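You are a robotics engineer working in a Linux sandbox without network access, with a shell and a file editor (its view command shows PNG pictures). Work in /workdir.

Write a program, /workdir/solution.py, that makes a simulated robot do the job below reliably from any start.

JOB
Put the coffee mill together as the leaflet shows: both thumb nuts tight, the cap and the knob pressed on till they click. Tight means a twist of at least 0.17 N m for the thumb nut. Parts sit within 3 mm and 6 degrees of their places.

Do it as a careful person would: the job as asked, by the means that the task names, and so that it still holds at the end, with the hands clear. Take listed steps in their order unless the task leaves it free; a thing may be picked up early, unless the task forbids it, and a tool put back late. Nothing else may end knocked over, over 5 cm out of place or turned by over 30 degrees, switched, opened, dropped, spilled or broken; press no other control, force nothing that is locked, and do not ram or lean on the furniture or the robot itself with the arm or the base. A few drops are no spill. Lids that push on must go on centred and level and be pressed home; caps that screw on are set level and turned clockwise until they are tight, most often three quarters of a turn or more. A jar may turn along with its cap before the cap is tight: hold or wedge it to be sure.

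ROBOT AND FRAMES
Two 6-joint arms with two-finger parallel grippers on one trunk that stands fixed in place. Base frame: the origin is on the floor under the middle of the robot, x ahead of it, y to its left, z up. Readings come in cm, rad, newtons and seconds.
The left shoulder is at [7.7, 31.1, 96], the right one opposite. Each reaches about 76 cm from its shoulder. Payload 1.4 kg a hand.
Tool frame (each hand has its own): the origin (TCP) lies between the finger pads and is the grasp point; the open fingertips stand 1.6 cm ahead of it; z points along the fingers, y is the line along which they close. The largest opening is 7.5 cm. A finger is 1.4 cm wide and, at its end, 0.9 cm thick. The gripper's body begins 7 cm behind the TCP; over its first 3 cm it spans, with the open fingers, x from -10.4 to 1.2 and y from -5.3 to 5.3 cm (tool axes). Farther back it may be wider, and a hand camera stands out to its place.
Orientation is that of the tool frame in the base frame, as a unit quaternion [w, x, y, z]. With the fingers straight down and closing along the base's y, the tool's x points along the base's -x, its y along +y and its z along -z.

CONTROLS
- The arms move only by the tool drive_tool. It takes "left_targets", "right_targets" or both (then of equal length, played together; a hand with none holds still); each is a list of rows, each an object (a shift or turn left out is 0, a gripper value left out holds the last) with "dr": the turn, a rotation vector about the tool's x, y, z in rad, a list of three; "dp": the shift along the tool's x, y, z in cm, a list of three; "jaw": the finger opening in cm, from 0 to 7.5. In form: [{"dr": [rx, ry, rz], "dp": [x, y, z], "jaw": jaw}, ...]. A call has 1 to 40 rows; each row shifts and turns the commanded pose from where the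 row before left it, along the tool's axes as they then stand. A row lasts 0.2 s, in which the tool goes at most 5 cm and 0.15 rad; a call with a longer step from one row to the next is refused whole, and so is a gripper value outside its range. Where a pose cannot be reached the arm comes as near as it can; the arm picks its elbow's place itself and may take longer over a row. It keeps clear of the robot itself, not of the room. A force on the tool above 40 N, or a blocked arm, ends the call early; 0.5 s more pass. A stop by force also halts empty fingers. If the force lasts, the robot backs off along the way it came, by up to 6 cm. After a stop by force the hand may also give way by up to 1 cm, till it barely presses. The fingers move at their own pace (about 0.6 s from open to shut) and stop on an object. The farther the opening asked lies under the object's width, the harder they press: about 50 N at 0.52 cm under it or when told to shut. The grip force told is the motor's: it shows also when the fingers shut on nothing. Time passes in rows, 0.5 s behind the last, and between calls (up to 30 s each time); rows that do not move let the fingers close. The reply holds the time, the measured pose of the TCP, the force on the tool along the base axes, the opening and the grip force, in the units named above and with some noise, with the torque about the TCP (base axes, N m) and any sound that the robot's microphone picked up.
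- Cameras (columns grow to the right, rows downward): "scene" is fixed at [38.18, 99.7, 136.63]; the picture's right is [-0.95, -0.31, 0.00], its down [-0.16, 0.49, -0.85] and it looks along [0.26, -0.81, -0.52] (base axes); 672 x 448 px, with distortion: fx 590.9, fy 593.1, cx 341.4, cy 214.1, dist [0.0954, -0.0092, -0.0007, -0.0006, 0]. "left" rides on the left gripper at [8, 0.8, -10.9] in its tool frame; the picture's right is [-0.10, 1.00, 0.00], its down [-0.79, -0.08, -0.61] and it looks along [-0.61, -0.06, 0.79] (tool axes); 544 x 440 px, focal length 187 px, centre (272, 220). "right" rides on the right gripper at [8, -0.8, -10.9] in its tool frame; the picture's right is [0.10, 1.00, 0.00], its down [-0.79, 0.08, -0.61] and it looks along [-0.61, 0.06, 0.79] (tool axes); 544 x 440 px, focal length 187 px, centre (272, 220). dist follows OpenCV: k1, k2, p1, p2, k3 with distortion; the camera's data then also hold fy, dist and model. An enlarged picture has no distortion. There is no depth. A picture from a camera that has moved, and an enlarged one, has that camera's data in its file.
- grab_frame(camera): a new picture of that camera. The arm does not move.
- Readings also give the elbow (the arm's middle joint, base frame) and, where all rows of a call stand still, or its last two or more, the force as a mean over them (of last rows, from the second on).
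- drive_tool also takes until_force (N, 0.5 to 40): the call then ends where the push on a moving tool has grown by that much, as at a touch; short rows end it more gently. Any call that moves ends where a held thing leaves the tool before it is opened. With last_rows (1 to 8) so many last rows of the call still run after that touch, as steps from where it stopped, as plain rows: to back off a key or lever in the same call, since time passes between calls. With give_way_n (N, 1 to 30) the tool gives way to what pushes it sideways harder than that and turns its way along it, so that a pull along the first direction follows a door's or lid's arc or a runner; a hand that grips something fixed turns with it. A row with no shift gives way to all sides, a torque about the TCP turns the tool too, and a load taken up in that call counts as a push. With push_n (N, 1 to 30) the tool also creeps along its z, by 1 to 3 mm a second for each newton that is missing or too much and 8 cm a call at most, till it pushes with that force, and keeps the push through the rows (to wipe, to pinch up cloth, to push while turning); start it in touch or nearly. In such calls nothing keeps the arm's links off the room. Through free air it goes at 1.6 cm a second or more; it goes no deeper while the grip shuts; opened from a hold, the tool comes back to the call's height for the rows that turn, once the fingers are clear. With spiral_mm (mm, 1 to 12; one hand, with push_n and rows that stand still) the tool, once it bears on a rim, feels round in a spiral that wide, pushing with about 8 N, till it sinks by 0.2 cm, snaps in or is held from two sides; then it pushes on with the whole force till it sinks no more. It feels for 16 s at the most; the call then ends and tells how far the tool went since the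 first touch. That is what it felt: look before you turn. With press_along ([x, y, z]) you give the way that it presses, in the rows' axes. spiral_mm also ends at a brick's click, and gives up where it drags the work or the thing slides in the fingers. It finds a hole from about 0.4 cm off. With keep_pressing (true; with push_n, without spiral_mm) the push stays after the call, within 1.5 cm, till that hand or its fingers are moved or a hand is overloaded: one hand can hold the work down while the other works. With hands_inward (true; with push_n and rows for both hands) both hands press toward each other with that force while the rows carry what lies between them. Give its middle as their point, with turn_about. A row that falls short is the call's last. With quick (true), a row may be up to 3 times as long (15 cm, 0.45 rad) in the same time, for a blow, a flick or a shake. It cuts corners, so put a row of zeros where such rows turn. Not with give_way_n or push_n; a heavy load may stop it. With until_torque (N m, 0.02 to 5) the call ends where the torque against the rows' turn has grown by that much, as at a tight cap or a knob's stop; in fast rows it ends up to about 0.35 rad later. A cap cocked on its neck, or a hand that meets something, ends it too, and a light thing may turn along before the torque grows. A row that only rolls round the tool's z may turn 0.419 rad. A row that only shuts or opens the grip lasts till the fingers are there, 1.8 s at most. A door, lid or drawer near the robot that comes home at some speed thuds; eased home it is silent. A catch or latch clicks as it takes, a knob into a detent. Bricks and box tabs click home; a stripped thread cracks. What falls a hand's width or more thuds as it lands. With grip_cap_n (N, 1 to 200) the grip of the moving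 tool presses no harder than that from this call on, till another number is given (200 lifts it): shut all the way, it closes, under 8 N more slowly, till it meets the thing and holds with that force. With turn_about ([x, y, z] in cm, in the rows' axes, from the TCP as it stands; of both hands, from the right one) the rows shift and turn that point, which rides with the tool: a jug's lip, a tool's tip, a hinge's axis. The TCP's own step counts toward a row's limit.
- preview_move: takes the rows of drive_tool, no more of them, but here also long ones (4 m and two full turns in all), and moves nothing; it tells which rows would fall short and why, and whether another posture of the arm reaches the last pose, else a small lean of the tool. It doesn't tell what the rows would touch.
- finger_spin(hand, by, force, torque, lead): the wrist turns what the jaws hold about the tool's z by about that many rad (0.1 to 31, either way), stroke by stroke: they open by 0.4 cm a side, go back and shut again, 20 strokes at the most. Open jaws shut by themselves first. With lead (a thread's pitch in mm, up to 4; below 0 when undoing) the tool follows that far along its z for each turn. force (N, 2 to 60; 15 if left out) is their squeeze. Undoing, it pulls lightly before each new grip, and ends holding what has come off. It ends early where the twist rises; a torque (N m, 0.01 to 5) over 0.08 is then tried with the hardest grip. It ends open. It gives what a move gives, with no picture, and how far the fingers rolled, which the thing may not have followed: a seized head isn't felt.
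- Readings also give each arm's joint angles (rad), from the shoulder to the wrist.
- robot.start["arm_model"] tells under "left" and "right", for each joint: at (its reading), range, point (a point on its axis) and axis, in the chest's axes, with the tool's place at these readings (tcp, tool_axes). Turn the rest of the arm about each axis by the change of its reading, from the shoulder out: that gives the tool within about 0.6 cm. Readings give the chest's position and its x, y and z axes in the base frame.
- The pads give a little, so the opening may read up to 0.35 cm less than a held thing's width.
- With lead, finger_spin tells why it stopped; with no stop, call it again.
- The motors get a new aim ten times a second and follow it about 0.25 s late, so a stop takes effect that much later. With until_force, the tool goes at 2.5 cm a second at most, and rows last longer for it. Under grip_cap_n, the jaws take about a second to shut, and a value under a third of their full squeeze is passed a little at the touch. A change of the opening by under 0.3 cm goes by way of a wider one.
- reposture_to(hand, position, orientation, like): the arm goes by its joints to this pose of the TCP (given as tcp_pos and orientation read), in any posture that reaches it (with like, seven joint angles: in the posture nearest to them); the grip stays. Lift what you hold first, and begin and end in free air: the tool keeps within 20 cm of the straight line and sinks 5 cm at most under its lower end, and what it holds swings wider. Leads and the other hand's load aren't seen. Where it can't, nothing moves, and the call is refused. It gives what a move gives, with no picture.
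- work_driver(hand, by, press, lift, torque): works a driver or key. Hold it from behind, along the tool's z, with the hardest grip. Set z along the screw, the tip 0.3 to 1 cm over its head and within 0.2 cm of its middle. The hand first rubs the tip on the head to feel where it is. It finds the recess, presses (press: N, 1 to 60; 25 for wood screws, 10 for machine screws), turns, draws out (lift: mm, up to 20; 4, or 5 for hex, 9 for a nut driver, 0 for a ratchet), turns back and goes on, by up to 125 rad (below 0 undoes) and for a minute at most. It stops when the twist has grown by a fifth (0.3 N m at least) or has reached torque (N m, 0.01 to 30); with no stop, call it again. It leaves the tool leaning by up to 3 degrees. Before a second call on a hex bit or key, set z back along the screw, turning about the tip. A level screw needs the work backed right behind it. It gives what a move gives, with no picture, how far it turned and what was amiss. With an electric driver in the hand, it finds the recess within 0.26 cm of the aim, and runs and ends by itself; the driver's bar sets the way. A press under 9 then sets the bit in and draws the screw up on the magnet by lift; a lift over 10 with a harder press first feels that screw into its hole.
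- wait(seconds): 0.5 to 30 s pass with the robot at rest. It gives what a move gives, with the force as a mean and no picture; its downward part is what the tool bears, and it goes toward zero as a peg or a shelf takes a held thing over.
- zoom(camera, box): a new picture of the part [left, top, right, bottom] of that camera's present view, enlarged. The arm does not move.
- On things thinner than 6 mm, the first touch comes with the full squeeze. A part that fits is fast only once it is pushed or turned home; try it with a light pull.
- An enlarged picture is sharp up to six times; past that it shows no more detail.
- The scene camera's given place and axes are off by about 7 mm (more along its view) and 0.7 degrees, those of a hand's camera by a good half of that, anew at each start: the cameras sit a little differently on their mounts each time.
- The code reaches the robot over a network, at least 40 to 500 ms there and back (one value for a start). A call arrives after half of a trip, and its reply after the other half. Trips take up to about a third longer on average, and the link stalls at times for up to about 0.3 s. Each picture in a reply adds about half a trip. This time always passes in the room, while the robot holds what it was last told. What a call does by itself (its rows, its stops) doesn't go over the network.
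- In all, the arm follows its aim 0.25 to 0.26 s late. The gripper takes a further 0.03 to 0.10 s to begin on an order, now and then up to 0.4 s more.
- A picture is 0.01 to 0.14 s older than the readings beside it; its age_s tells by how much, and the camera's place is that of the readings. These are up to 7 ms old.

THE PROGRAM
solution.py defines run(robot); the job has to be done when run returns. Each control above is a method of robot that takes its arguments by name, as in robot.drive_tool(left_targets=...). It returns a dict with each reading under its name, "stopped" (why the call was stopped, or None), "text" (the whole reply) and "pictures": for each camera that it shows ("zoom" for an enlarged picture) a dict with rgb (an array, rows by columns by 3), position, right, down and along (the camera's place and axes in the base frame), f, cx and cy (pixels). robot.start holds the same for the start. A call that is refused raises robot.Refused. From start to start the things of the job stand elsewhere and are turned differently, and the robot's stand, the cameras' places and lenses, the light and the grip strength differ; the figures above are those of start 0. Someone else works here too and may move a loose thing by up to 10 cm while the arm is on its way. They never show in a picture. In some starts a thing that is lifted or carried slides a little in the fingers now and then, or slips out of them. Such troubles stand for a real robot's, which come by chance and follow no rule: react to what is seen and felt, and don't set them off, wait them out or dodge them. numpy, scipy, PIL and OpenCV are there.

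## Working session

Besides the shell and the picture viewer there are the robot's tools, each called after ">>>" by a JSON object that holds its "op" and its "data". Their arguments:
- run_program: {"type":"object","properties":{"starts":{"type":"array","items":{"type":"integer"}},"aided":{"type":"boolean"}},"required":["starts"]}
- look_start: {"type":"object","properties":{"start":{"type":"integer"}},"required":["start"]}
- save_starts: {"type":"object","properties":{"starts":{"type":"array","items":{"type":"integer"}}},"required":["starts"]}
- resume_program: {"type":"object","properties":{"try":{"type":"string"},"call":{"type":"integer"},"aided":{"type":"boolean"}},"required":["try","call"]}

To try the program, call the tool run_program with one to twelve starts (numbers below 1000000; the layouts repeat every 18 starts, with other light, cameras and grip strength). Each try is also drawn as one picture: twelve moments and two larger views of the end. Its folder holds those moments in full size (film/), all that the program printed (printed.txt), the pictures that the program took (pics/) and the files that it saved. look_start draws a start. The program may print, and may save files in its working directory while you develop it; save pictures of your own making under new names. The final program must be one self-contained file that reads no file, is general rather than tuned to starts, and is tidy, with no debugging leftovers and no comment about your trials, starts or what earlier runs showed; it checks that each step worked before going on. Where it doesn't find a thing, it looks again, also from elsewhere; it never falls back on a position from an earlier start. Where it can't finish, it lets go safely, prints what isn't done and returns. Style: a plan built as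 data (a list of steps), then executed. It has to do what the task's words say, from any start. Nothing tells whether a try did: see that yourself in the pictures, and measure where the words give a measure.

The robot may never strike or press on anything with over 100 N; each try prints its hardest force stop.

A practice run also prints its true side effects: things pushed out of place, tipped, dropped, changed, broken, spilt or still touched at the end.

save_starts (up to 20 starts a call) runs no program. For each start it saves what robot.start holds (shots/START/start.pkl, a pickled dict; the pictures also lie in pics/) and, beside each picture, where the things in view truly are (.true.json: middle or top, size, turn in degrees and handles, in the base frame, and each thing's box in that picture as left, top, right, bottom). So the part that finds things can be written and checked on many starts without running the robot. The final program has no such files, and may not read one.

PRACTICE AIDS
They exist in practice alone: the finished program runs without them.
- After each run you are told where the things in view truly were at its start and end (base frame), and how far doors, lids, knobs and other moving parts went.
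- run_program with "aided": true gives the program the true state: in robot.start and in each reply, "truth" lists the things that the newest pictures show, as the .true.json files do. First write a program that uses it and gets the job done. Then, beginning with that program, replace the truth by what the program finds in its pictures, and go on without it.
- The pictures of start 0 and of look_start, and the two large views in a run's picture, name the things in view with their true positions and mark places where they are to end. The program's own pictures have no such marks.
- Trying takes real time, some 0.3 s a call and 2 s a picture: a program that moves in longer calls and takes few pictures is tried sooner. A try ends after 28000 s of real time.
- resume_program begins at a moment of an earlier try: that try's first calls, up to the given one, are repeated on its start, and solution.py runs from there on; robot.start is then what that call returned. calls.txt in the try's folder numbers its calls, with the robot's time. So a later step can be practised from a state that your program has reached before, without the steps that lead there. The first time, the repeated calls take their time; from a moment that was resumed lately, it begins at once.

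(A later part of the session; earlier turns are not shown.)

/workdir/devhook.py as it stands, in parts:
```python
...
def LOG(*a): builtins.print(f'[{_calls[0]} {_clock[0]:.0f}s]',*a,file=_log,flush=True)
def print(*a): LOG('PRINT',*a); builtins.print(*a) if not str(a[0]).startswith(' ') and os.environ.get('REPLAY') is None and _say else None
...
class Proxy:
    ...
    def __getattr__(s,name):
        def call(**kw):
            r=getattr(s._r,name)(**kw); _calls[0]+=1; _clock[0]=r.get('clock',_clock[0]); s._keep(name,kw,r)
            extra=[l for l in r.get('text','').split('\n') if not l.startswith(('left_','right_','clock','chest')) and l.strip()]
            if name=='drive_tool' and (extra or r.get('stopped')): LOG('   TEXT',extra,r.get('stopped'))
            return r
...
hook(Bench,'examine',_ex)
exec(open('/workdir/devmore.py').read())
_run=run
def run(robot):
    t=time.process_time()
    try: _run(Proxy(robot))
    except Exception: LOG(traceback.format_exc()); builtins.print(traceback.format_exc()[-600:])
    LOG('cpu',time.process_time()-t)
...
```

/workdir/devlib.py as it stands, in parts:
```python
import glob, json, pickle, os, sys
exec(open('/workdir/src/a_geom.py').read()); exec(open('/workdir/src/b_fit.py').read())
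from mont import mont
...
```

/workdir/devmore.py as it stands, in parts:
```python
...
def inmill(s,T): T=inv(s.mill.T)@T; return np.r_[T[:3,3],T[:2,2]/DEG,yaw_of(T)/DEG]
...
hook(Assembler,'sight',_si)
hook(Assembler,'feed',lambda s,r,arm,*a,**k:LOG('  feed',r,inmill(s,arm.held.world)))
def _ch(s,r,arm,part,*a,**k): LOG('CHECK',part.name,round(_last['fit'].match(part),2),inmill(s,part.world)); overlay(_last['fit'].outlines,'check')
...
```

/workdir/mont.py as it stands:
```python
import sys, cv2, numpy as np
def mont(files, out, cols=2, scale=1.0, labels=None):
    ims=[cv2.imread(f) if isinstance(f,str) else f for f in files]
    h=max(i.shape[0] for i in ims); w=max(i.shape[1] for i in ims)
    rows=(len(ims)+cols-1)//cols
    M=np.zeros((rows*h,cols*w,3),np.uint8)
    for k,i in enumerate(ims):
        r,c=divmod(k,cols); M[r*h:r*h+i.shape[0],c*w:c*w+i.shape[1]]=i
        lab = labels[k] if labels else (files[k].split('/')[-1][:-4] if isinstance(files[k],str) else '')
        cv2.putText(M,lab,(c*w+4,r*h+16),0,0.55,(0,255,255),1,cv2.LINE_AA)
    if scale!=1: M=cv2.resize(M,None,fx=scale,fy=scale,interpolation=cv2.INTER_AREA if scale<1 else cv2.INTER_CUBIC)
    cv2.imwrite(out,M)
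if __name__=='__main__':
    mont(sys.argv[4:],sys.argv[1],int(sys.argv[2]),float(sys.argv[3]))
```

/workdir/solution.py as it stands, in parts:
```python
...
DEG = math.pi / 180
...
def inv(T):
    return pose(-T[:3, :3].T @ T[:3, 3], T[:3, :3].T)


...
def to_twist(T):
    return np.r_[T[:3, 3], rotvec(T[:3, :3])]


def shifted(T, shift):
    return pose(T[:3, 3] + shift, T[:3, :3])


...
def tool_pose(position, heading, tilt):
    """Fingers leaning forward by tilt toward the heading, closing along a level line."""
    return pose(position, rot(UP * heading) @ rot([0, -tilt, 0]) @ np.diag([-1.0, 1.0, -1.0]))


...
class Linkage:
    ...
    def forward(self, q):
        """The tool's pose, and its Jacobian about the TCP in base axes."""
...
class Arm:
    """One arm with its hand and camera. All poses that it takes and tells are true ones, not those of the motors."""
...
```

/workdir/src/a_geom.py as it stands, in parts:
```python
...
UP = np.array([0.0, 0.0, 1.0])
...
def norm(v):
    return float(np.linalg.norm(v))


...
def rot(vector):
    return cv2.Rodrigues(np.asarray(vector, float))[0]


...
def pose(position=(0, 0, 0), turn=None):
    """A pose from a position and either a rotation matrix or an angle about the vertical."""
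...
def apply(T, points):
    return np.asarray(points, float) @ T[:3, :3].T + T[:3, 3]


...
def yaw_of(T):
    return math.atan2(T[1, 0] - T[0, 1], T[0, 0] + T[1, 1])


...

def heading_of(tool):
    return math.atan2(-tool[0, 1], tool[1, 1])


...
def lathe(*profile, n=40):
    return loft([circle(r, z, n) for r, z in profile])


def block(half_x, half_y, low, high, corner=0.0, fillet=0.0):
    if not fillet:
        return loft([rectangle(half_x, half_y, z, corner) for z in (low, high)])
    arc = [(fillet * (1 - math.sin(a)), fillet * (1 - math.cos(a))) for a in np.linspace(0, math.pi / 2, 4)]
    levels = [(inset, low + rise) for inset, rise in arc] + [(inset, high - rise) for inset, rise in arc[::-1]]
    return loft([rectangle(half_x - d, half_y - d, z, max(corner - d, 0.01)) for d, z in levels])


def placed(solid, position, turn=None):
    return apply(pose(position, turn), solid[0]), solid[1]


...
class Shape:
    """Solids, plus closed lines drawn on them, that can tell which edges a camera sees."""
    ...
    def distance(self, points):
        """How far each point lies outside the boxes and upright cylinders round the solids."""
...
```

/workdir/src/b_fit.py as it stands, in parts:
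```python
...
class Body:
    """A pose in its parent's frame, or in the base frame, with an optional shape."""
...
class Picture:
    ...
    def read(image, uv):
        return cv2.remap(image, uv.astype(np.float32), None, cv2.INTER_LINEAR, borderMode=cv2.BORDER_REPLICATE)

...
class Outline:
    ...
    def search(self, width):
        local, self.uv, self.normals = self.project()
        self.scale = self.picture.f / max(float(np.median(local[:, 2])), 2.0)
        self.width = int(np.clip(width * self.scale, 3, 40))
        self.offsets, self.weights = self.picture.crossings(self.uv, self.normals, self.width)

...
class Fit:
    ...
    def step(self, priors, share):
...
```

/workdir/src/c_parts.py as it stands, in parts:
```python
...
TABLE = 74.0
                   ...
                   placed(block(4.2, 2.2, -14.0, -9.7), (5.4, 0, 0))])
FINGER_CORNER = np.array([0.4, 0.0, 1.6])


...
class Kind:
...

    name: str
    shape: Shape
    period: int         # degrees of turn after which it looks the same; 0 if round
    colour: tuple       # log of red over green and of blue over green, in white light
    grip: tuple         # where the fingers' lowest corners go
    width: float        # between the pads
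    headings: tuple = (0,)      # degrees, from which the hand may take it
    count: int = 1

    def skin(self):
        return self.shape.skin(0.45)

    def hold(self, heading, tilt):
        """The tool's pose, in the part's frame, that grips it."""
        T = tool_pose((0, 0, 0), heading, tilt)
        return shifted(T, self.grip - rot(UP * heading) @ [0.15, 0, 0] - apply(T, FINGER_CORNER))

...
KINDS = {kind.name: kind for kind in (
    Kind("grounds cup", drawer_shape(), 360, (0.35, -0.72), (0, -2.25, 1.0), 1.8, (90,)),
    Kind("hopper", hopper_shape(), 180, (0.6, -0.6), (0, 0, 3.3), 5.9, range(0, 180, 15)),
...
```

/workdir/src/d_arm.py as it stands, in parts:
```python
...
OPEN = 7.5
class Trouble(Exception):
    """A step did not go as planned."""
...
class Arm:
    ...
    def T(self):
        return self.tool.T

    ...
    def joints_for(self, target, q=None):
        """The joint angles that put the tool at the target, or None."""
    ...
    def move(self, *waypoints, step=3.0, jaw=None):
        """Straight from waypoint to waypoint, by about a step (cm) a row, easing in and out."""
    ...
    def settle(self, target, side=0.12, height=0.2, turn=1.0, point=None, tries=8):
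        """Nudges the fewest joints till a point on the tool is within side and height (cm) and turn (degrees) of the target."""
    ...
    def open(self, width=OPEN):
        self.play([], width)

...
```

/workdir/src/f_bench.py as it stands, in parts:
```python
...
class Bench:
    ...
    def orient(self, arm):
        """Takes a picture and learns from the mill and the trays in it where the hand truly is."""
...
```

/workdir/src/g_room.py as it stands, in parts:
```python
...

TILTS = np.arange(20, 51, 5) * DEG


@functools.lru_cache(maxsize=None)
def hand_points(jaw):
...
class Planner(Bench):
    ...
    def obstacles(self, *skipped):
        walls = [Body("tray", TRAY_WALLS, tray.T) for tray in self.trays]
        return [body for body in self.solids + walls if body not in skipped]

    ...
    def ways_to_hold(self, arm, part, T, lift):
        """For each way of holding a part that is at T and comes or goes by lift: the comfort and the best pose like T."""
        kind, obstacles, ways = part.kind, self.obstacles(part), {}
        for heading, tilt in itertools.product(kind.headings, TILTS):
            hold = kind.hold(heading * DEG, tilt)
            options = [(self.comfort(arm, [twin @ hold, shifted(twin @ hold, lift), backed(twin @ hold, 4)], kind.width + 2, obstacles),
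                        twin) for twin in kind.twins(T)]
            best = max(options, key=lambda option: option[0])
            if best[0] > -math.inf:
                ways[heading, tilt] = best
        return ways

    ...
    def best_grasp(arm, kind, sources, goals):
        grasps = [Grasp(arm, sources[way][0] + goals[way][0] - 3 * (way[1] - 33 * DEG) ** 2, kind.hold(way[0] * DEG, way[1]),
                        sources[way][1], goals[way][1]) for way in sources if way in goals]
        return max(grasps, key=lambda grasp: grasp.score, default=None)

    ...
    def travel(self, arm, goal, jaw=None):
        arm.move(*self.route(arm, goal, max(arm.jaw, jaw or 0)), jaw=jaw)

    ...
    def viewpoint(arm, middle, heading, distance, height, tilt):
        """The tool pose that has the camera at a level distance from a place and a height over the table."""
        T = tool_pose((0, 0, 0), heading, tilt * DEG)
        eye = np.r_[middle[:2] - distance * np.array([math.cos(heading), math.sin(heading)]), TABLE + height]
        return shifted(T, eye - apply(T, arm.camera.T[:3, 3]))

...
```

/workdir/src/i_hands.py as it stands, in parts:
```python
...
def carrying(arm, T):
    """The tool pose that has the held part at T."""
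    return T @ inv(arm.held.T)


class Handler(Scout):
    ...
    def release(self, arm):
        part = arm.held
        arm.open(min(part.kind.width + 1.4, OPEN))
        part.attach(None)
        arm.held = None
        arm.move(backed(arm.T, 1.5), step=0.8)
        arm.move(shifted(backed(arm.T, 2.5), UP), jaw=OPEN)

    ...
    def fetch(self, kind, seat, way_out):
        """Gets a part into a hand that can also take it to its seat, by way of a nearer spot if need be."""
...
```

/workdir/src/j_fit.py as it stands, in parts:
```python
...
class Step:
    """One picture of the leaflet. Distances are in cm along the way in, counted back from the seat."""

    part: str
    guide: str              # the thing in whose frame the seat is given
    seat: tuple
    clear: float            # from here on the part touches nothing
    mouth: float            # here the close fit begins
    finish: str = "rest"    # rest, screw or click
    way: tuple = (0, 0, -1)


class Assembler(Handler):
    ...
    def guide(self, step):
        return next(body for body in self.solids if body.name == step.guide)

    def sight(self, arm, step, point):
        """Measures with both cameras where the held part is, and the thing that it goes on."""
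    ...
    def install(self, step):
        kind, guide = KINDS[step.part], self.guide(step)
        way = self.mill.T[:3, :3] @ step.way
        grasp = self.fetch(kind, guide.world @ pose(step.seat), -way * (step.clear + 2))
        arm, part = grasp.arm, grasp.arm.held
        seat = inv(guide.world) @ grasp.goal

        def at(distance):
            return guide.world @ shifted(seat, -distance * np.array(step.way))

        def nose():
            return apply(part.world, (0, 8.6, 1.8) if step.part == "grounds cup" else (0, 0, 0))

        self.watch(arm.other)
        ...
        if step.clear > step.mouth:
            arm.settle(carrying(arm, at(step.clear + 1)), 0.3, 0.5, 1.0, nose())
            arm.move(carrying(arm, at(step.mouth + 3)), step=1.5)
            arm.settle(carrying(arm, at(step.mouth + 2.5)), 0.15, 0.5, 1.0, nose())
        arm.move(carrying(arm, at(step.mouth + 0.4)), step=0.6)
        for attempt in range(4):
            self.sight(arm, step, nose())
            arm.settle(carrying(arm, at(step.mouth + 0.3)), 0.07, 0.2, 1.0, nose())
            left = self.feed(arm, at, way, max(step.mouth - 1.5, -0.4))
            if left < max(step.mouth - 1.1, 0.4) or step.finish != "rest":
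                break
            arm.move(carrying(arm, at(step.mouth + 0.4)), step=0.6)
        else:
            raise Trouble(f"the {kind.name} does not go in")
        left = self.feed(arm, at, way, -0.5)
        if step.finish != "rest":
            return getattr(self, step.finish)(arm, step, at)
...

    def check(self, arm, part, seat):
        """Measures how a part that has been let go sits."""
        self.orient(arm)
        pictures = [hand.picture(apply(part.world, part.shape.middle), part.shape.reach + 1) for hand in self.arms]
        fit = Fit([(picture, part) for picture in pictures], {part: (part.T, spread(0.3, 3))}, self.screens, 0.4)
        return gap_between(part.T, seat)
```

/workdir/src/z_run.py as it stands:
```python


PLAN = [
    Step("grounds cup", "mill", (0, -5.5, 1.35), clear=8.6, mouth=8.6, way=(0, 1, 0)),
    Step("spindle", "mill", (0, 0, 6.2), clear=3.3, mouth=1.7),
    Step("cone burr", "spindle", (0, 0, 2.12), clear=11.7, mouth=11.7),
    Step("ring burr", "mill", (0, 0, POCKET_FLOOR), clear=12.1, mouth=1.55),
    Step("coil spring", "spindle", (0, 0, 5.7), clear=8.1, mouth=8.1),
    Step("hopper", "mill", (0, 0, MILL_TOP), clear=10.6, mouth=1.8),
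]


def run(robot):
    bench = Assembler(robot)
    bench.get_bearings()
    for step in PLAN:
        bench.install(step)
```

>>> {"op": "run_program", "data": {"starts": [3,14]}}

```text
start 3: the program ran to its end; ended at 106 s after 42 calls; force stops 0; side effects: mill drawer is still touched; picture: runs/010_start3/film.png
truly, at the start (base frame, cm): coffee mill middle [53.0, 9.3, 79.6], turned -89.0 degrees; grounds cup middle [45.9, 43.7, 76.6], turned -85.0 degrees; mill spindle middle [65.4, 31.9, 81.4], turned -85.0 degrees; cone burr middle [55.9, 31.1, 76.3], turned -85.0 degrees; coil spring middle [57.1, 40.2, 75.7], turned -85.0 degrees; ring burr middle [46.0, 30.2, 76.0], turned -85.0 degrees; bean hopper middle [64.4, -13.8, 77.2], turned -87.0 degrees; hopper cover middle [54.2, -9.2, 75.5], turned -87.0 degrees; setting ring middle [44.9, -25.9, 75.1], turned -87.0 degrees; mill crank middle [44.5, -16.2, 76.8], turned -87.0 degrees; thumb nut middle [63.0, 47.3, 75.3], turned -85.0 degrees; thumb nut middle [63.6, 40.8, 75.3], turned -85.0 degrees; spindle cap middle [54.5, -16.7, 75.3], turned -87.0 degrees; crank knob middle [54.8, -23.7, 76.3], turned -87.0 degrees; crank tray middle [54.5, -16.2, 74.9], turned -87.0 degrees; duster middle [47.4, 62.4, 74.7]
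truly, at the end (base frame, cm): coffee mill middle [53.0, 9.3, 79.6], turned -89.0 degrees; grounds cup middle [34.5, 26.2, 81.4], turned -89.0 degrees; mill spindle middle [65.4, 31.9, 81.4], turned -85.0 degrees; cone burr middle [55.9, 31.1, 76.3], turned -85.0 degrees; coil spring middle [57.1, 40.2, 75.7], turned -85.0 degrees; ring burr middle [46.0, 30.2, 76.0], turned -85.0 degrees; bean hopper middle [64.4, -13.8, 77.2], turned -87.0 degrees; hopper cover middle [54.2, -9.2, 75.5], turned -87.0 degrees; setting ring middle [44.9, -25.9, 75.1], turned -87.0 degrees; mill crank middle [44.5, -16.2, 76.8], turned -87.0 degrees; thumb nut middle [63.0, 47.3, 75.3], turned -85.0 degrees; thumb nut middle [63.6, 40.8, 75.3], turned -85.0 degrees; crank knob middle [54.8, -23.7, 76.3], turned -87.0 degrees; crank tray middle [54.5, -16.2, 74.9], turned -87.0 degrees; burr tray middle [53.8, 37.9, 75.1], turned -85.0 degrees; duster middle [47.4, 62.4, 74.7]
 "solution.py", line 801, in move
    return self.follow(poses, jaw)
           ~~~~~~~~~~~^^^^^^^^^^^^
  File "solution.py", line 792, in follow
    return self.play(aims, jaw, **options)
           ~~~~~~~~~^^^^^^^^^^^^^^^^^^^^^^
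  File "solution.py", line 1573, in g
    t=time.process_time(); r=f(s,*a,**k); _last['cpu']=time.process_time()-t; after(s,r,*a,**k); return r
                             ~^^^^^^^^^^
  File "solution.py", line 779, in play
    raise Trouble(f"the {self.side} arm stopped: {reply['stopped'] or 'out of reach'}")
<run_path>.Trouble: the left arm stopped: out of reach

start 14: the program ran to its end; ended at 100 s after 42 calls; force stops 0; side effects: mill drawer is still touched; picture: runs/010_start14/film.png
truly, at the start (base frame, cm): coffee mill middle [52.6, 8.5, 79.6], turned -91.0 degrees; grounds cup middle [47.4, 41.7, 76.6], turned -94.0 degrees; mill spindle middle [64.8, 27.0, 81.4], turned -94.0 degrees; cone burr middle [55.4, 27.6, 76.3], turned -94.0 degrees; coil spring middle [58.0, 36.4, 75.7], turned -94.0 degrees; ring burr middle [45.4, 28.3, 76.0], turned -94.0 degrees; bean hopper middle [66.7, -22.3, 77.2], turned -106.0 degrees; hopper cover middle [58.5, -14.7, 75.5], turned -106.0 degrees; setting ring middle [44.3, -27.4, 75.1], turned -106.0 degrees; mill crank middle [47.1, -18.1, 76.8], turned -106.0 degrees; thumb nut middle [64.9, 42.5, 75.3], turned -94.0 degrees; thumb nut middle [64.4, 36.0, 75.3], turned -94.0 degrees; spindle cap middle [56.4, -21.9, 75.3], turned -106.0 degrees; crank knob middle [54.4, -28.6, 76.3], turned -106.0 degrees; duster middle [47.4, 57.4, 74.7]; burr tray middle [54.3, 34.7, 75.1], turned -94.0 degrees
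truly, at the end (base frame, cm): coffee mill middle [52.6, 8.5, 79.6], turned -91.0 degrees; grounds cup middle [34.7, 27.6, 82.8], turned -93.0 degrees; mill spindle middle [64.8, 27.0, 81.4], turned -94.0 degrees; cone burr middle [55.4, 27.6, 76.3], turned -94.0 degrees; coil spring middle [58.0, 36.4, 75.7], turned -94.0 degrees; ring burr middle [45.4, 28.3, 76.0], turned -94.0 degrees; bean hopper middle [66.7, -22.3, 77.2], turned -106.0 degrees; hopper cover middle [58.5, -14.7, 75.5], turned -106.0 degrees; setting ring middle [44.3, -27.4, 75.1], turned -106.0 degrees; mill crank middle [47.1, -18.1, 76.8], turned -106.0 degrees; thumb nut middle [64.9, 42.5, 75.3], turned -94.0 degrees; thumb nut middle [64.4, 36.0, 75.3], turned -94.0 degrees; crank tray middle [56.5, -21.4, 74.9], turned -106.0 degrees; burr tray middle [54.3, 34.7, 75.1], turned -94.0 degrees; duster middle [47.4, 57.4, 74.7]
 "solution.py", line 801, in move
    return self.follow(poses, jaw)
           ~~~~~~~~~~~^^^^^^^^^^^^
  File "solution.py", line 792, in follow
    return self.play(aims, jaw, **options)
           ~~~~~~~~~^^^^^^^^^^^^^^^^^^^^^^
  File "solution.py", line 1573, in g
    t=time.process_time(); r=f(s,*a,**k); _last['cpu']=time.process_time()-t; after(s,r,*a,**k); return r
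                             ~^^^^^^^^^^
  File "solution.py", line 779, in play
    raise Trouble(f"the {self.side} arm stopped: {reply['stopped'] or 'out of reach'}")
<run_path>.Trouble: the left arm stopped: out of reach
```

```bash
cd /workdir && sed -i "s/builtins.print(traceback.format_exc()\[-600:\])/builtins.print(traceback.format_exc()[-130:])/; s/if not l.startswith(('left_','right_','clock','chest')) and l.strip()/if not l.startswith(('left_','right_','clock','chest','left joints','right joints')) and l.strip()/" devhook.py; grep -v "joints allow.*\]\"\] None" runs/010_start3/log.txt | sed -n '/STEP/,$p' | grep -v "^  " | cut -c1-330; grep "find" runs/010_start*/log.txt | grep -v None | wc -l
```

```text
[30 63s] === STEP grounds cup
[30 63s] pick grounds cup left score 2.48 tilt 40 heads [ 3.65 -0.34]
[30 63s]  route left [[37.0, 43.0, 82.0]] cpu 0.6
[31 90s]    play left 10 at [36.77 42.78 81.87] lag [-0.45  0.97  0.11 -0.61 -0.71 -0.36] F [ 1.  -0.8  0.8] M [-0.04  0.05  0.04] jaw 7.5
[32 90s]   learn left surprise [ 0.62 -0.01 -0.48] [-0.11  0.64  0.15] rest 0.001 {'mill': 0.68, 'tray': 0.82}
[33 90s]   examine grounds cup 0.67 [42.91 43.29 74.54] -85.9 hue [ 0.38 -0.71]
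[34 92s]    play left 3 at [38.3  42.65 78.22] lag [ 0.15  0.61 -0.55 -0.67  0.19  0.16] F [-0.7 -0.3  0.9] M [ 0.02  0.03 -0.02] jaw 4.42
[35 94s]    play left 4 at [39.8  43.   77.13] lag [ 0.27  0.85 -0.37 -0.89  0.55  0.3 ] F [-0.4  0.2  1.3] M [-0.01  0.03 -0.01] jaw 4.42
[35 94s]   settle True [-0.    0.09 -0.11  0.31 -0.13  0.12]
[36 96s]    play left 0 at [40.01 43.09 77.07] lag [ 0.1   0.43 -0.37  0.05  0.18  0.03] F [-1.2 -0.5  2. ] M [0.01 0.02 0.01] jaw 1.53
[37 97s]    play left 3 at [39.72 42.9  78.76] lag [ 0.26 -1.1  -0.91  0.38  0.2  -0.03] F [ 0.5  0.2 -1.4] M [0.01 0.03 0.02] jaw 1.53
[38 97s]   inspect 0.5522536464976795 inhand [  0.56  -0.02  -0.14   2.69   0.07 -89.46]
[38 97s]  route right [[43.0, -11.0, 97.0]] cpu 0.4
[39 101s]    play right 8 at [ 42.72 -10.48  97.16] lag [ 0.14  0.39 -0.34  0.06 -0.4  -0.34] F [-1.8 -0.4 -1.4] M [ 0.01 -0.03  0.01] jaw 7.5
[40 101s]   learn right surprise [ 0.12 -0.26 -0.05] [-0.58 -0.18 -0.23] rest 0.001 {'mill': 0.75, 'tray': 0.86}
[41 101s]   learn right surprise [-0.02  0.02  0.01] [-0.07 -0.01 -0.07] rest 0.002 {'mill': 0.77}
[41 101s]  route left [[26.0, 38.0, 88.0], [33.0, 9.0, 78.0]] cpu 1.0
[42 106s] Traceback (most recent call last):
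<run_path>.Trouble: the left arm stopped: out of reach

[42 106s] cpu 78.951556369
26
```

```bash
cd /workdir && export OMP_NUM_THREADS=1; cat > rep.py <<'E'
import pickle,sys
def load(p):
    f=open(p+'/replies.pkl','rb'); out=[]
    while True:
        try: out.append(pickle.load(f))
        except EOFError: return out
if __name__=='__main__':
    R=load(sys.argv[1]); 
    for k in sys.argv[2:]:
        n,kw,r=R[int(k)]; print(n,str(kw)[:300]); print(r['text'])
E
python rep.py runs/010_start3 -1; python mont.py v/a.png 3 0.8 runs/010_start3/ov/0033* runs/010_start3/ov/0038* runs/010_start14/ov/0038*
```

```text
drive_tool {'left_targets': [{'dp': [1.487045954901248, -0.5022456030201994, -1.133443133234735], 'dr': [0.010527080888600137, 0.02448426959120021, -0.010168481994191346]}, {'dp': [0.3793062086955814, -0.4584107136143203, -1.5727558849632501], 'dr': [-0.0005547781857213928, -4.1672422359791005e-05, 0.000404358
clock: 106.2
left_tcp_pos: [27.68, 25.22, 84.22]
left_orientation: [0.356, -0.01, 0.934, -0.021]
left_wrist_force: [-2.1, 4.4, 12.6]
left_ft_torque: [-0.09, 2.01, -0.45]
left_grip_width: 1.52
left_gripper_force: 34.4
left_joint angles: [0.286, -0.546, 0.0, 2.918, 0.054, 1.728, 0.248]
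left_elbow: [-5.54, 33.35, 118.65]
left hand out of reach, approached as far as the arm can: row 15 (row 15: the arm would meet the robot's body; short by 2.4 cm and 0.017 rad)
right_tcp_pos: [44.15, -10.33, 96.38]
right_orientation: [0.258, -0.512, 0.797, 0.191]
right_wrist_force: [-1.6, 0.2, -1.0]
right_ft_torque: [-0.02, 0.01, -0.02]
right_grip_width: 7.5
right_gripper_force: 0.0
right_joint angles: [0.356, 0.311, 0.0, 1.59, 0.775, 1.096, -0.67]
right_elbow: [15.61, -26.38, 121.14]
left joints allow a turn about the tool's z of: [0.0, -1.047]
chest position: [0.0, -0.01, 95.98]
chest axes: [[1.0, 0.0, 0.0], [0.0, 1.0, 0.0], [0.0, 0.0, 1.0]]
```

View /workdir/v/a.png

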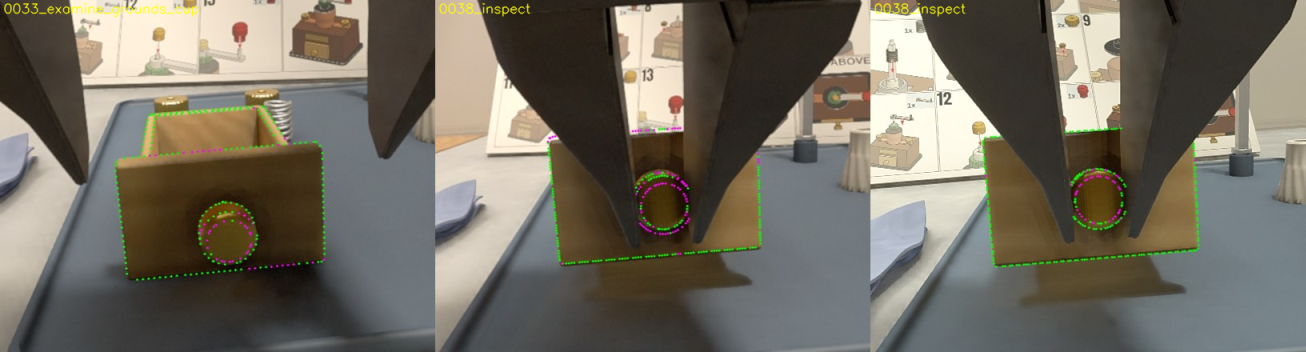

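```bash
cd /workdir && cat > /tmp/test.py <<'E'
import re
def run(robot):
    arm=Arm(robot,'left'); here=arm.linkage.forward(arm.q)[0]; out=[]
    def row(a,b): t=to_twist(inv(a)@b); return {'dp':t[:3].tolist(),'dr':t[3:].tolist()}
    for y,z,tilt,head in [(y,z,t,h) for y in (40,28,16,5,-5) for z in (77,88,99) for t in (20,42) for h in ((0,) if z>80 else (-40,0,20))]:
        a=tool_pose((45,y,z),head*DEG,tilt*DEG); P=[here,a]+[shifted(a,(-k,0,0)) for k in range(2,32,2)]
        r=robot.preview_move(left_targets=[row(p,q) for p,q in zip(P,P[1:])])
        out.append((y,z,tilt,head,P,r['text']))
    pickle.dump(out,open('prev.pkl','wb'))
import pickle
E
cat src/[a-d]*.py /tmp/test.py > solution.py
```

```text
(no output)
```

>>> {"op": "run_program", "data": {"starts": [0]}}

```text
start 0: the program ran to its end; ended at 9 s after 50 calls; force stops 0; side effects: none; picture: runs/011_start0/film.png
truly, at the start (base frame, cm): coffee mill middle [51.6, 11.5, 79.6], turned -89.0 degrees; grounds cup middle [48.3, 44.3, 76.6], turned -88.0 degrees; mill spindle middle [67.1, 31.5, 81.4], turned -88.0 degrees; cone burr middle [57.6, 31.1, 76.3], turned -88.0 degrees; coil spring middle [59.3, 40.2, 75.7], turned -88.0 degrees; ring burr middle [47.6, 30.8, 76.0], turned -88.0 degrees; bean hopper middle [63.6, -16.3, 77.2], turned -91.0 degrees; hopper cover middle [53.7, -11.2, 75.5], turned -91.0 degrees; setting ring middle [43.5, -27.2, 75.1], turned -91.0 degrees; mill crank middle [43.6, -17.5, 76.8], turned -91.0 degrees; thumb nut middle [65.6, 46.9, 75.3], turned -88.0 degrees; thumb nut middle [65.8, 40.4, 75.3], turned -88.0 degrees; spindle cap middle [53.6, -18.7, 75.3], turned -91.0 degrees; crank knob middle [53.5, -25.7, 76.3],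 turned -91.0 degrees; duster middle [47.4, 62.4, 74.7]; burr tray middle [55.8, 38.1, 75.1], turned -88.0 degrees
truly, at the end (base frame, cm): coffee mill middle [51.6, 11.5, 79.6], turned -89.0 degrees; grounds cup middle [48.3, 44.3, 76.6], turned -88.0 degrees; mill spindle middle [67.1, 31.5, 81.4], turned -88.0 degrees; cone burr middle [57.6, 31.1, 76.3], turned -88.0 degrees; coil spring middle [59.3, 40.2, 75.7], turned -88.0 degrees; ring burr middle [47.6, 30.8, 76.0], turned -88.0 degrees; bean hopper middle [63.6, -16.3, 77.2], turned -91.0 degrees; hopper cover middle [53.7, -11.2, 75.5], turned -91.0 degrees; setting ring middle [43.5, -27.2, 75.1], turned -91.0 degrees; mill crank middle [43.6, -17.5, 76.8], turned -91.0 degrees; thumb nut middle [65.6, 46.9, 75.3], turned -88.0 degrees; thumb nut middle [65.8, 40.4, 75.3], turned -88.0 degrees; spindle cap middle [53.6, -18.7, 75.3], turned -91.0 degrees; crank knob middle [53.5, -25.7, 76.3], turned -91.0 degrees; duster middle [47.4, 62.4, 74.7]; burr tray middle [55.8, 38.1, 75.1], turned -88.0 degrees
```

```bash
cd /workdir && cat src/[a-d]*.py > /tmp/lib.py && cd /tmp && python - <<'E'
from lib import *
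import pickle,re
np.set_printoptions(precision=2,suppress=True)
out=pickle.load(open('/workdir/runs/011_start0/prev.pkl','rb'))
class R: start=pickle.load(open('/workdir/shots/0/start.pkl','rb'))
arm=Arm(R,'left')
print(out[3][-1][:700])
for y,z,t,h,P,txt in out:
    m=re.search(r'rows? (\d+)',txt); why=re.search(r'row \d+: ([^;]*)',txt)
    if not m: print(y,z,t,h,'all ok'); continue
    k=int(m.group(1)); T=P[max(k-1,1)]; q=arm.joints_for(T); w=apply(T,(-4.4,0,-13.1)); w2=apply(T,(-4.4,0,-24)); c=apply(T,(8,0,-11))
    print(y,z,t,h,'last ok x',round(T[0,3]),why and why.group(1)[-22:],'q',q if q is None else q[1:4],'w2',w2.round(),'r %.0f'%norm((w2-arm.base)[:2]),'cam',c.round())
E
```

```text
left hand would fall short: row 12, 13, 14, 15, 16 (row 12: the arm would meet the robot's body; short by 1.3 cm and 0.0 rad; no clear posture reaches the last pose from here)
40 77 20 -40 last ok x 23  meet the robot's body q [0.09 2.69 0.27] w2 [ 20.  43. 101.] r 19 cam [14. 47. 85.]
40 77 20 0 last ok x 31  meet the robot's body q [0.25 2.51 0.06] w2 [ 27.  40. 101.] r 23 cam [20. 40. 85.]
40 77 20 20 last ok x 31  meet the robot's body q [0.24 2.53 0.03] w2 [ 27.  39. 101.] r 23 cam [20. 36. 85.]
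40 77 42 -40 last ok x 25  meet the robot's body q [0.22 2.66 0.25] w2 [15. 48. 98.] r 20 cam [15. 49. 80.]
40 77 42 0 last ok x 33  meet the robot's body q [ 0.23  2.79 -0.55] w2 [20. 40. 98.] r 17 cam [20. 40. 80.]
40 77 42 20 last ok x 33  meet the robot's body q [ 0.23  2.83 -0.65] w2 [21. 36. 98.] r 16 cam [20. 35. 80.]
40 88 20 0 all ok
40 88 42 0 last ok x 17  meet the robot's body q [-0.76  2.76  0.88] w2 [  4.  40. 109.] r 10 cam [ 4. 40. 91.]
40 99 20 0 all ok
40 99 42 0 all ok
28 77 20 -40 last ok x 27  meet the robot's body q [0.07 2.73 0.06] w2 [ 24.  31. 101.] r 18 cam [18. 35. 85.]
28 77 20 0 last ok x 31  meet the robot's body q [0.18 2.6  0.01] w2 [ 27.  28. 101.] r 21 cam [20. 28. 85.]
28 77 20 20 last ok x 31  meet the robot's body q [0.19 2.58 0.05] w2 [ 27.  27. 101.] r 21 cam [20. 24. 85.]
28 77 42 -40 last ok x 29  meet the robot's body q [ 0.1   2.92 -0.4 ] w2 [19. 36. 98.] r 15 cam [19. 37. 80.]
28 77 42 0 last ok x 33  meet the robot's body q [ 0.19  2.9  -0.67] w2 [20. 28. 98.] r 14 cam [20. 28. 80.]
28 77 42 20 last ok x 33  meet the robot's body q [ 0.19  2.84 -0.53] w2 [21. 24. 98.] r 16 cam [20. 23. 80.]
28 88 20 0 last ok x 27  meet the robot's body q [-0.33  2.5   0.62] w2 [ 23.  28. 112.] r 17 cam [16. 28. 96.]
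28 88 42 0 last ok x 29  meet the robot's body q [-0.62  2.78  0.25] w2 [ 16.  28. 109.] r 10 cam [16. 28. 91.]
28 99 20 0 all ok
28 99 42 0 last ok x 25  meet the robot's body q [-0.86  2.41  0.87] w2 [ 12.  28. 120.] r 7 cam [ 12.  28. 102.]
16 77 20 -40 last ok x 27  meet the robot's body q [0.19 2.59 0.01] w2 [ 24.  19. 101.] r 21 cam [18. 23. 85.]
16 77 20 0 last ok x 31  meet the robot's body q [0.3  2.43 0.11] w2 [ 27.  16. 101.] r 25 cam [20. 16. 85.]
16 77 20 20 last ok x 31  meet the robot's body q [0.32 2.39 0.21] w2 [ 27.  15. 101.] r 26 cam [20. 12. 85.]
16 77 42 -40 last ok x 29  meet the robot's body q [ 0.18  2.9  -0.66] w2 [19. 24. 98.] r 14 cam [19. 25. 80.]
16 77 42 0 last ok x 33  meet the robot's body q [ 0.28  2.69 -0.46] w2 [20. 16. 98.] r 20 cam [20. 16. 80.]
16 77 42 20 last ok x 33  meet the robot's body q [ 0.32  2.55 -0.15] w2 [21. 12. 98.] r 24 cam [20. 11. 80.]
16 88 20 0 all ok
16 88 42 0 all ok
16 99 20 0 all ok
16 99 42 0 all ok
5 77 20 -40 last ok x 27  meet the robot's body q [0.4  2.28 0.12] w2 [ 24.   8. 101.] r 29 cam [18. 12. 85.]
5 77 20 0 last ok x 31  meet the robot's body q [0.5 2.1 0.3] w2 [ 27.   5. 101.] r 33 cam [20.  5. 85.]
5 77 20 20 last ok x 31  meet the robot's body q [0.53 2.04 0.43] w2 [ 27.   4. 101.] r 34 cam [20.  1. 85.]
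5 77 42 -40 last ok x 29  meet the robot's body q [ 0.35  2.61 -0.54] w2 [19. 13. 98.] r 21 cam [19. 14. 80.]
5 77 42 0 last ok x 33  meet the robot's body q [ 0.46  2.32 -0.14] w2 [20.  5. 98.] r 29 cam [20.  5. 80.]
5 77 42 20 last ok x 33  meet the robot's body q [0.55 2.12 0.24] w2 [21.  1. 98.] r 33 cam [20.  0. 80.]
5 88 20 0 all ok
5 88 42 0 all ok
5 99 20 0 all ok
5 99 42 0 all ok
-5 77 20 -40 last ok x 27  meet the robot's body q [0.63 1.88 0.3 ] w2 [ 24.  -2. 101.] r 37 cam [18.  2. 85.]
-5 77 20 0 last ok x 31  meet the robot's body q [0.74 1.67 0.54] w2 [ 27.  -5. 101.] r 41 cam [20. -5. 85.]
-5 77 20 20 last ok x 31  meet the robot's body q [0.78 1.59 0.69] w2 [ 27.  -6. 101.] r 42 cam [20. -9. 85.]
-5 77 42 -40 last ok x 29  meet the robot's body q [ 0.53  2.25 -0.34] w2 [19.  3. 98.] r 30 cam [19.  4. 80.]
-5 77 42 0 last ok x 33  meet the robot's body q [0.68 1.89 0.16] w2 [20. -5. 98.] r 38 cam [20. -5. 80.]
-5 77 42 20 last ok x 33  meet the robot's body q [0.81 1.62 0.6 ] w2 [21. -9. 98.] r 42 cam [ 20. -10.  80.]
-5 88 20 0 all ok
-5 88 42 0 all ok
-5 99 20 0 last ok x 45 (1 is at the shoulder) q None w2 [ 41.  -5. 123.] r 49 cam [ 34.  -5. 107.]
-5 99 42 0 all ok
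```

```bash
cd /workdir && python - <<'E'
p='src/c_parts.py'; s=open(p).read()
s=s.replace('''(0, -2.25, 1.0), 1.8, (90,)),''','''(0, 2.1, 2.3), 5.74, (90,), tilts=(30, 35)),''')
s=s.replace('''    count: int = 1
''','''    tilts: tuple = (20, 25, 30, 35, 40, 45, 50)
    count: int = 1
''')
s=s.replace('''FINGER_CORNER = np.array([0.4, 0.0, 1.6])
''','''ROBOT_BODY = Shape([block(17.0, 60, 0, 86)] + [placed(lathe((8, 86), (8, 99), n=16), (6, y, 0)) for y in (30, -30)])
FINGER_CORNER = np.array([0.4, 0.0, 1.6])       # the lowest point of a finger that leans forward
FINGER_NOSE = np.array([-0.65, 0.0, 1.6])       # and its foremost one
''')
open(p,'w').write(s)
p='src/g_room.py'; s=open(p).read()
s=s.replace('''TILTS = np.arange(20, 51, 5) * DEG


''','')
s=s.replace("for tray in self.trays]\n        return [body for body in self.solids + walls","for tray in self.trays] + [Body(\"robot\", ROBOT_BODY)]\n        return [body for body in self.solids + walls")
s=s.replace("itertools.product(kind.headings, TILTS)","itertools.product(kind.headings, kind.tilts)").replace("kind.hold(heading * DEG, tilt)","kind.hold(heading, tilt)")
s=s.replace("- 3 * (way[1] - 33 * DEG) ** 2, kind.hold(way[0] * DEG, way[1]),","- 3 * ((way[1] - 33) * DEG) ** 2, kind.hold(*way),")
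open(p,'w').write(s)
p='src/c_parts.py'; s=open(p).read()
s=s.replace('''        T = tool_pose((0, 0, 0), heading, tilt)
        return shifted(T, self.grip - rot(UP * heading) @ [0.15, 0, 0] - apply(T, FINGER_CORNER))''','''        return finger_pose(FINGER_CORNER, self.grip - rot(UP * heading * DEG) @ [0.15, 0, 0], heading * DEG, tilt * DEG)''')
s=s.replace("that grips it.","that grips it from a heading and at a tilt in degrees.")
open(p,'w').write(s)
p='src/a_geom.py'; s=open(p).read()
s=s.replace('''def heading_of(tool):''','''def finger_pose(point, position, heading, tilt):
    """The tool pose that has a point of the tool at a position."""
    T = tool_pose((0, 0, 0), heading, tilt)
    return shifted(T, position - apply(T, point))


def heading_of(tool):''')
open(p,'w').write(s)
p='src/g_room.py'; s=open(p).read()
s=s.replace('''        T = tool_pose((0, 0, 0), heading, tilt * DEG)
        eye = np.r_[middle[:2] - distance * np.array([math.cos(heading), math.sin(heading)]), TABLE + height]
        return shifted(T, eye - apply(T, arm.camera.T[:3, 3]))''','''        eye = np.r_[middle[:2] - distance * np.array([math.cos(heading), math.sin(heading)]), TABLE + height]
        return finger_pose(arm.camera.T[:3, 3], eye, heading, tilt * DEG)''')
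open(p,'w').write(s)

p='src/j_fit.py'; s=open(p).read()
s=s.replace('''    finish: str = "rest"    # rest, screw or click
''','''    finish: str = "rest"    # rest, push, screw or click
    let_go: float = 0.0     # the fingers come no nearer than this
''')
s=s.replace("grasp = self.fetch(kind, guide.world @ pose(step.seat), -way * (step.clear + 2))","grasp = self.fetch(kind, shifted(guide.world @ pose(step.seat), -way * step.let_go), -way * (step.clear - step.let_go + 2))")
s=s.replace("seat = inv(guide.world) @ grasp.goal","seat = inv(guide.world) @ shifted(grasp.goal, way * step.let_go)")
s=s[:s.index("            left = self.feed(arm, at, way, max(step.mouth")]+'''            left = self.feed(arm, carrying(arm, at(0)), way, max(step.mouth - 1.5, -0.4))
            if left < max(step.mouth - 1.1, 0.4) or step.finish in ("screw", "click"):
                break
            arm.move(carrying(arm, at(step.mouth + 0.4)), step=0.6)
        else:
            raise Trouble(f"the {kind.name} does not go in")
        left = self.feed(arm, carrying(arm, at(0)), way, step.let_go or -0.5)
        if step.finish in ("screw", "click"):
            return getattr(self, step.finish)(arm, step, at)
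        self.sight(arm, step, part.place + UP)
        self.release(arm)
        part.fitted = True
        self.check(arm, part, at(0))
        if step.finish == "push":
            home = finger_pose(FINGER_NOSE, apply(at(0), (0, -2.67, 1.6)), yaw_of(at(0)) + math.pi / 2, 44 * DEG)
            self.travel(arm, shifted(home, -way * (step.let_go + 1.5)), 0.4)
            self.orient(arm)
            arm.settle(shifted(home, -way * (step.let_go + 0.7)), 0.2, 0.2, 2)
            left = self.feed(arm, home, way, -0.6)
            part.T = at(left)
            arm.move(shifted(arm.T, -3 * way + 3 * UP), jaw=OPEN)
            self.check(arm, part, at(0))

    def feed(self, arm, home, way, until):
        """Moves the tool toward a pose, leg by leg, till it is a distance from it or held up; tells the distance."""
        def left():
            return float((home[:3, 3] - arm.T[:3, 3]) @ way)

        while left() > until + 0.15:
            before = left()
            goal = max(until, before - 1.5)
            arm.move(shifted(home, -goal * way), step=0.45)
            if left() > goal + 0.5 or before - left() < 0.1:
                break
        return left()

'''+s[s.index("    def check(self"):]
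open(p,'w').write(s)
p='src/z_run.py'; s=open(p).read()
s=s.replace("mouth=8.6, way","mouth=8.6, finish=\"push\", let_go=3.9, way")
open(p,'w').write(s)
p='devmore.py'; s=open(p).read()
s=s.replace("LOG('  feed',r,inmill(s,arm.held.world))","LOG('  feed %.2f'%r,arm.held and inmill(s,arm.held.world))")
open(p,'w').write(s)
E
python build.py dev
```

```text
(no output)
```

>>> {"op": "run_program", "data": {"starts": [3,14]}}

```text
start 3: the program ran to its end; ended at 131 s after 87 calls; force stops 0; side effects: mill drawer is still touched; picture: runs/012_start3/film.png
truly, at the start (base frame, cm): coffee mill middle [53.0, 9.3, 79.6], turned -89.0 degrees; grounds cup middle [45.9, 43.7, 76.6], turned -85.0 degrees; mill spindle middle [65.4, 31.9, 81.4], turned -85.0 degrees; cone burr middle [55.9, 31.1, 76.3], turned -85.0 degrees; coil spring middle [57.1, 40.2, 75.7], turned -85.0 degrees; ring burr middle [46.0, 30.2, 76.0], turned -85.0 degrees; bean hopper middle [64.4, -13.8, 77.2], turned -87.0 degrees; hopper cover middle [54.2, -9.2, 75.5], turned -87.0 degrees; setting ring middle [44.9, -25.9, 75.1], turned -87.0 degrees; mill crank middle [44.5, -16.2, 76.8], turned -87.0 degrees; thumb nut middle [63.0, 47.3, 75.3], turned -85.0 degrees; thumb nut middle [63.6, 40.8, 75.3], turned -85.0 degrees; spindle cap middle [54.5, -16.7, 75.3], turned -87.0 degrees; crank knob middle [54.8, -23.7, 76.3], turned -87.0 degrees; crank tray middle [54.5, -16.2, 74.9], turned -87.0 degrees; duster middle [47.4, 62.4, 74.7]
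truly, at the end (base frame, cm): coffee mill middle [53.0, 9.3, 79.6], turned -89.0 degrees; grounds cup middle [41.2, 9.2, 77.2], turned -89.0 degrees; mill spindle middle [65.4, 31.9, 81.4], turned -85.0 degrees; cone burr middle [55.9, 31.1, 76.3], turned -85.0 degrees; coil spring middle [57.1, 40.2, 75.7], turned -85.0 degrees; ring burr middle [46.0, 30.2, 76.0], turned -85.0 degrees; bean hopper middle [64.4, -13.8, 77.2], turned -87.0 degrees; hopper cover middle [54.2, -9.2, 75.5], turned -87.0 degrees; mill crank middle [44.5, -16.2, 76.8], turned -87.0 degrees; thumb nut middle [63.0, 47.3, 75.3], turned -85.0 degrees; thumb nut middle [63.6, 40.8, 75.3], turned -85.0 degrees; spindle cap middle [54.5, -16.7, 75.3], turned -87.0 degrees; crank knob middle [54.8, -23.7, 76.3], turned -87.0 degrees; crank tray middle [54.5, -16.2, 74.9], turned -87.0 degrees; burr tray middle [53.8, 37.9, 75.1], turned -85.0 degrees
y", line 1472, in install
    raise Trouble(f"the {kind.name} does not go in")
<run_path>.Trouble: the grounds cup does not go in

start 14: the program ran to its end; ended at 136 s after 99 calls; force stops 0; side effects: mill drawer is still touched; picture: runs/012_start14/film.png
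truly, at the start (base frame, cm): coffee mill middle [52.6, 8.5, 79.6], turned -91.0 degrees; grounds cup middle [47.4, 41.7, 76.6], turned -94.0 degrees; mill spindle middle [64.8, 27.0, 81.4], turned -94.0 degrees; cone burr middle [55.4, 27.6, 76.3], turned -94.0 degrees; coil spring middle [58.0, 36.4, 75.7], turned -94.0 degrees; ring burr middle [45.4, 28.3, 76.0], turned -94.0 degrees; bean hopper middle [66.7, -22.3, 77.2], turned -106.0 degrees; hopper cover middle [58.5, -14.7, 75.5], turned -106.0 degrees; setting ring middle [44.3, -27.4, 75.1], turned -106.0 degrees; mill crank middle [47.1, -18.1, 76.8], turned -106.0 degrees; thumb nut middle [64.9, 42.5, 75.3], turned -94.0 degrees; thumb nut middle [64.4, 36.0, 75.3], turned -94.0 degrees; spindle cap middle [56.4, -21.9, 75.3], turned -106.0 degrees; crank knob middle [54.4, -28.6, 76.3], turned -106.0 degrees; duster middle [47.4, 57.4, 74.7]; burr tray middle [54.3, 34.7, 75.1], turned -94.0 degrees
truly, at the end (base frame, cm): coffee mill middle [52.7, 8.5, 79.6], turned -91.0 degrees; grounds cup middle [40.6, 9.0, 77.0], turned -91.0 degrees; mill spindle middle [64.8, 27.0, 81.4], turned -94.0 degrees; cone burr middle [55.4, 27.6, 76.3], turned -94.0 degrees; coil spring middle [58.0, 36.4, 75.7], turned -94.0 degrees; ring burr middle [45.4, 28.3, 76.0], turned -94.0 degrees; bean hopper middle [66.7, -22.3, 77.2], turned -106.0 degrees; hopper cover middle [58.5, -14.7, 75.5], turned -106.0 degrees; setting ring middle [44.3, -27.4, 75.1], turned -106.0 degrees; mill crank middle [47.1, -18.1, 76.8], turned -106.0 degrees; thumb nut middle [64.9, 42.5, 75.3], turned -94.0 degrees; thumb nut middle [64.4, 36.0, 75.3], turned -94.0 degrees; spindle cap middle [56.4, -21.9, 75.3], turned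 -106.0 degrees; crank knob middle [54.4, -28.6, 76.3], turned -106.0 degrees; crank tray middle [56.5, -21.4, 74.9], turned -106.0 degrees; burr tray middle [54.3, 34.7, 75.1], turned -94.0 degrees
y", line 1472, in install
    raise Trouble(f"the {kind.name} does not go in")
<run_path>.Trouble: the grounds cup does not go in
```

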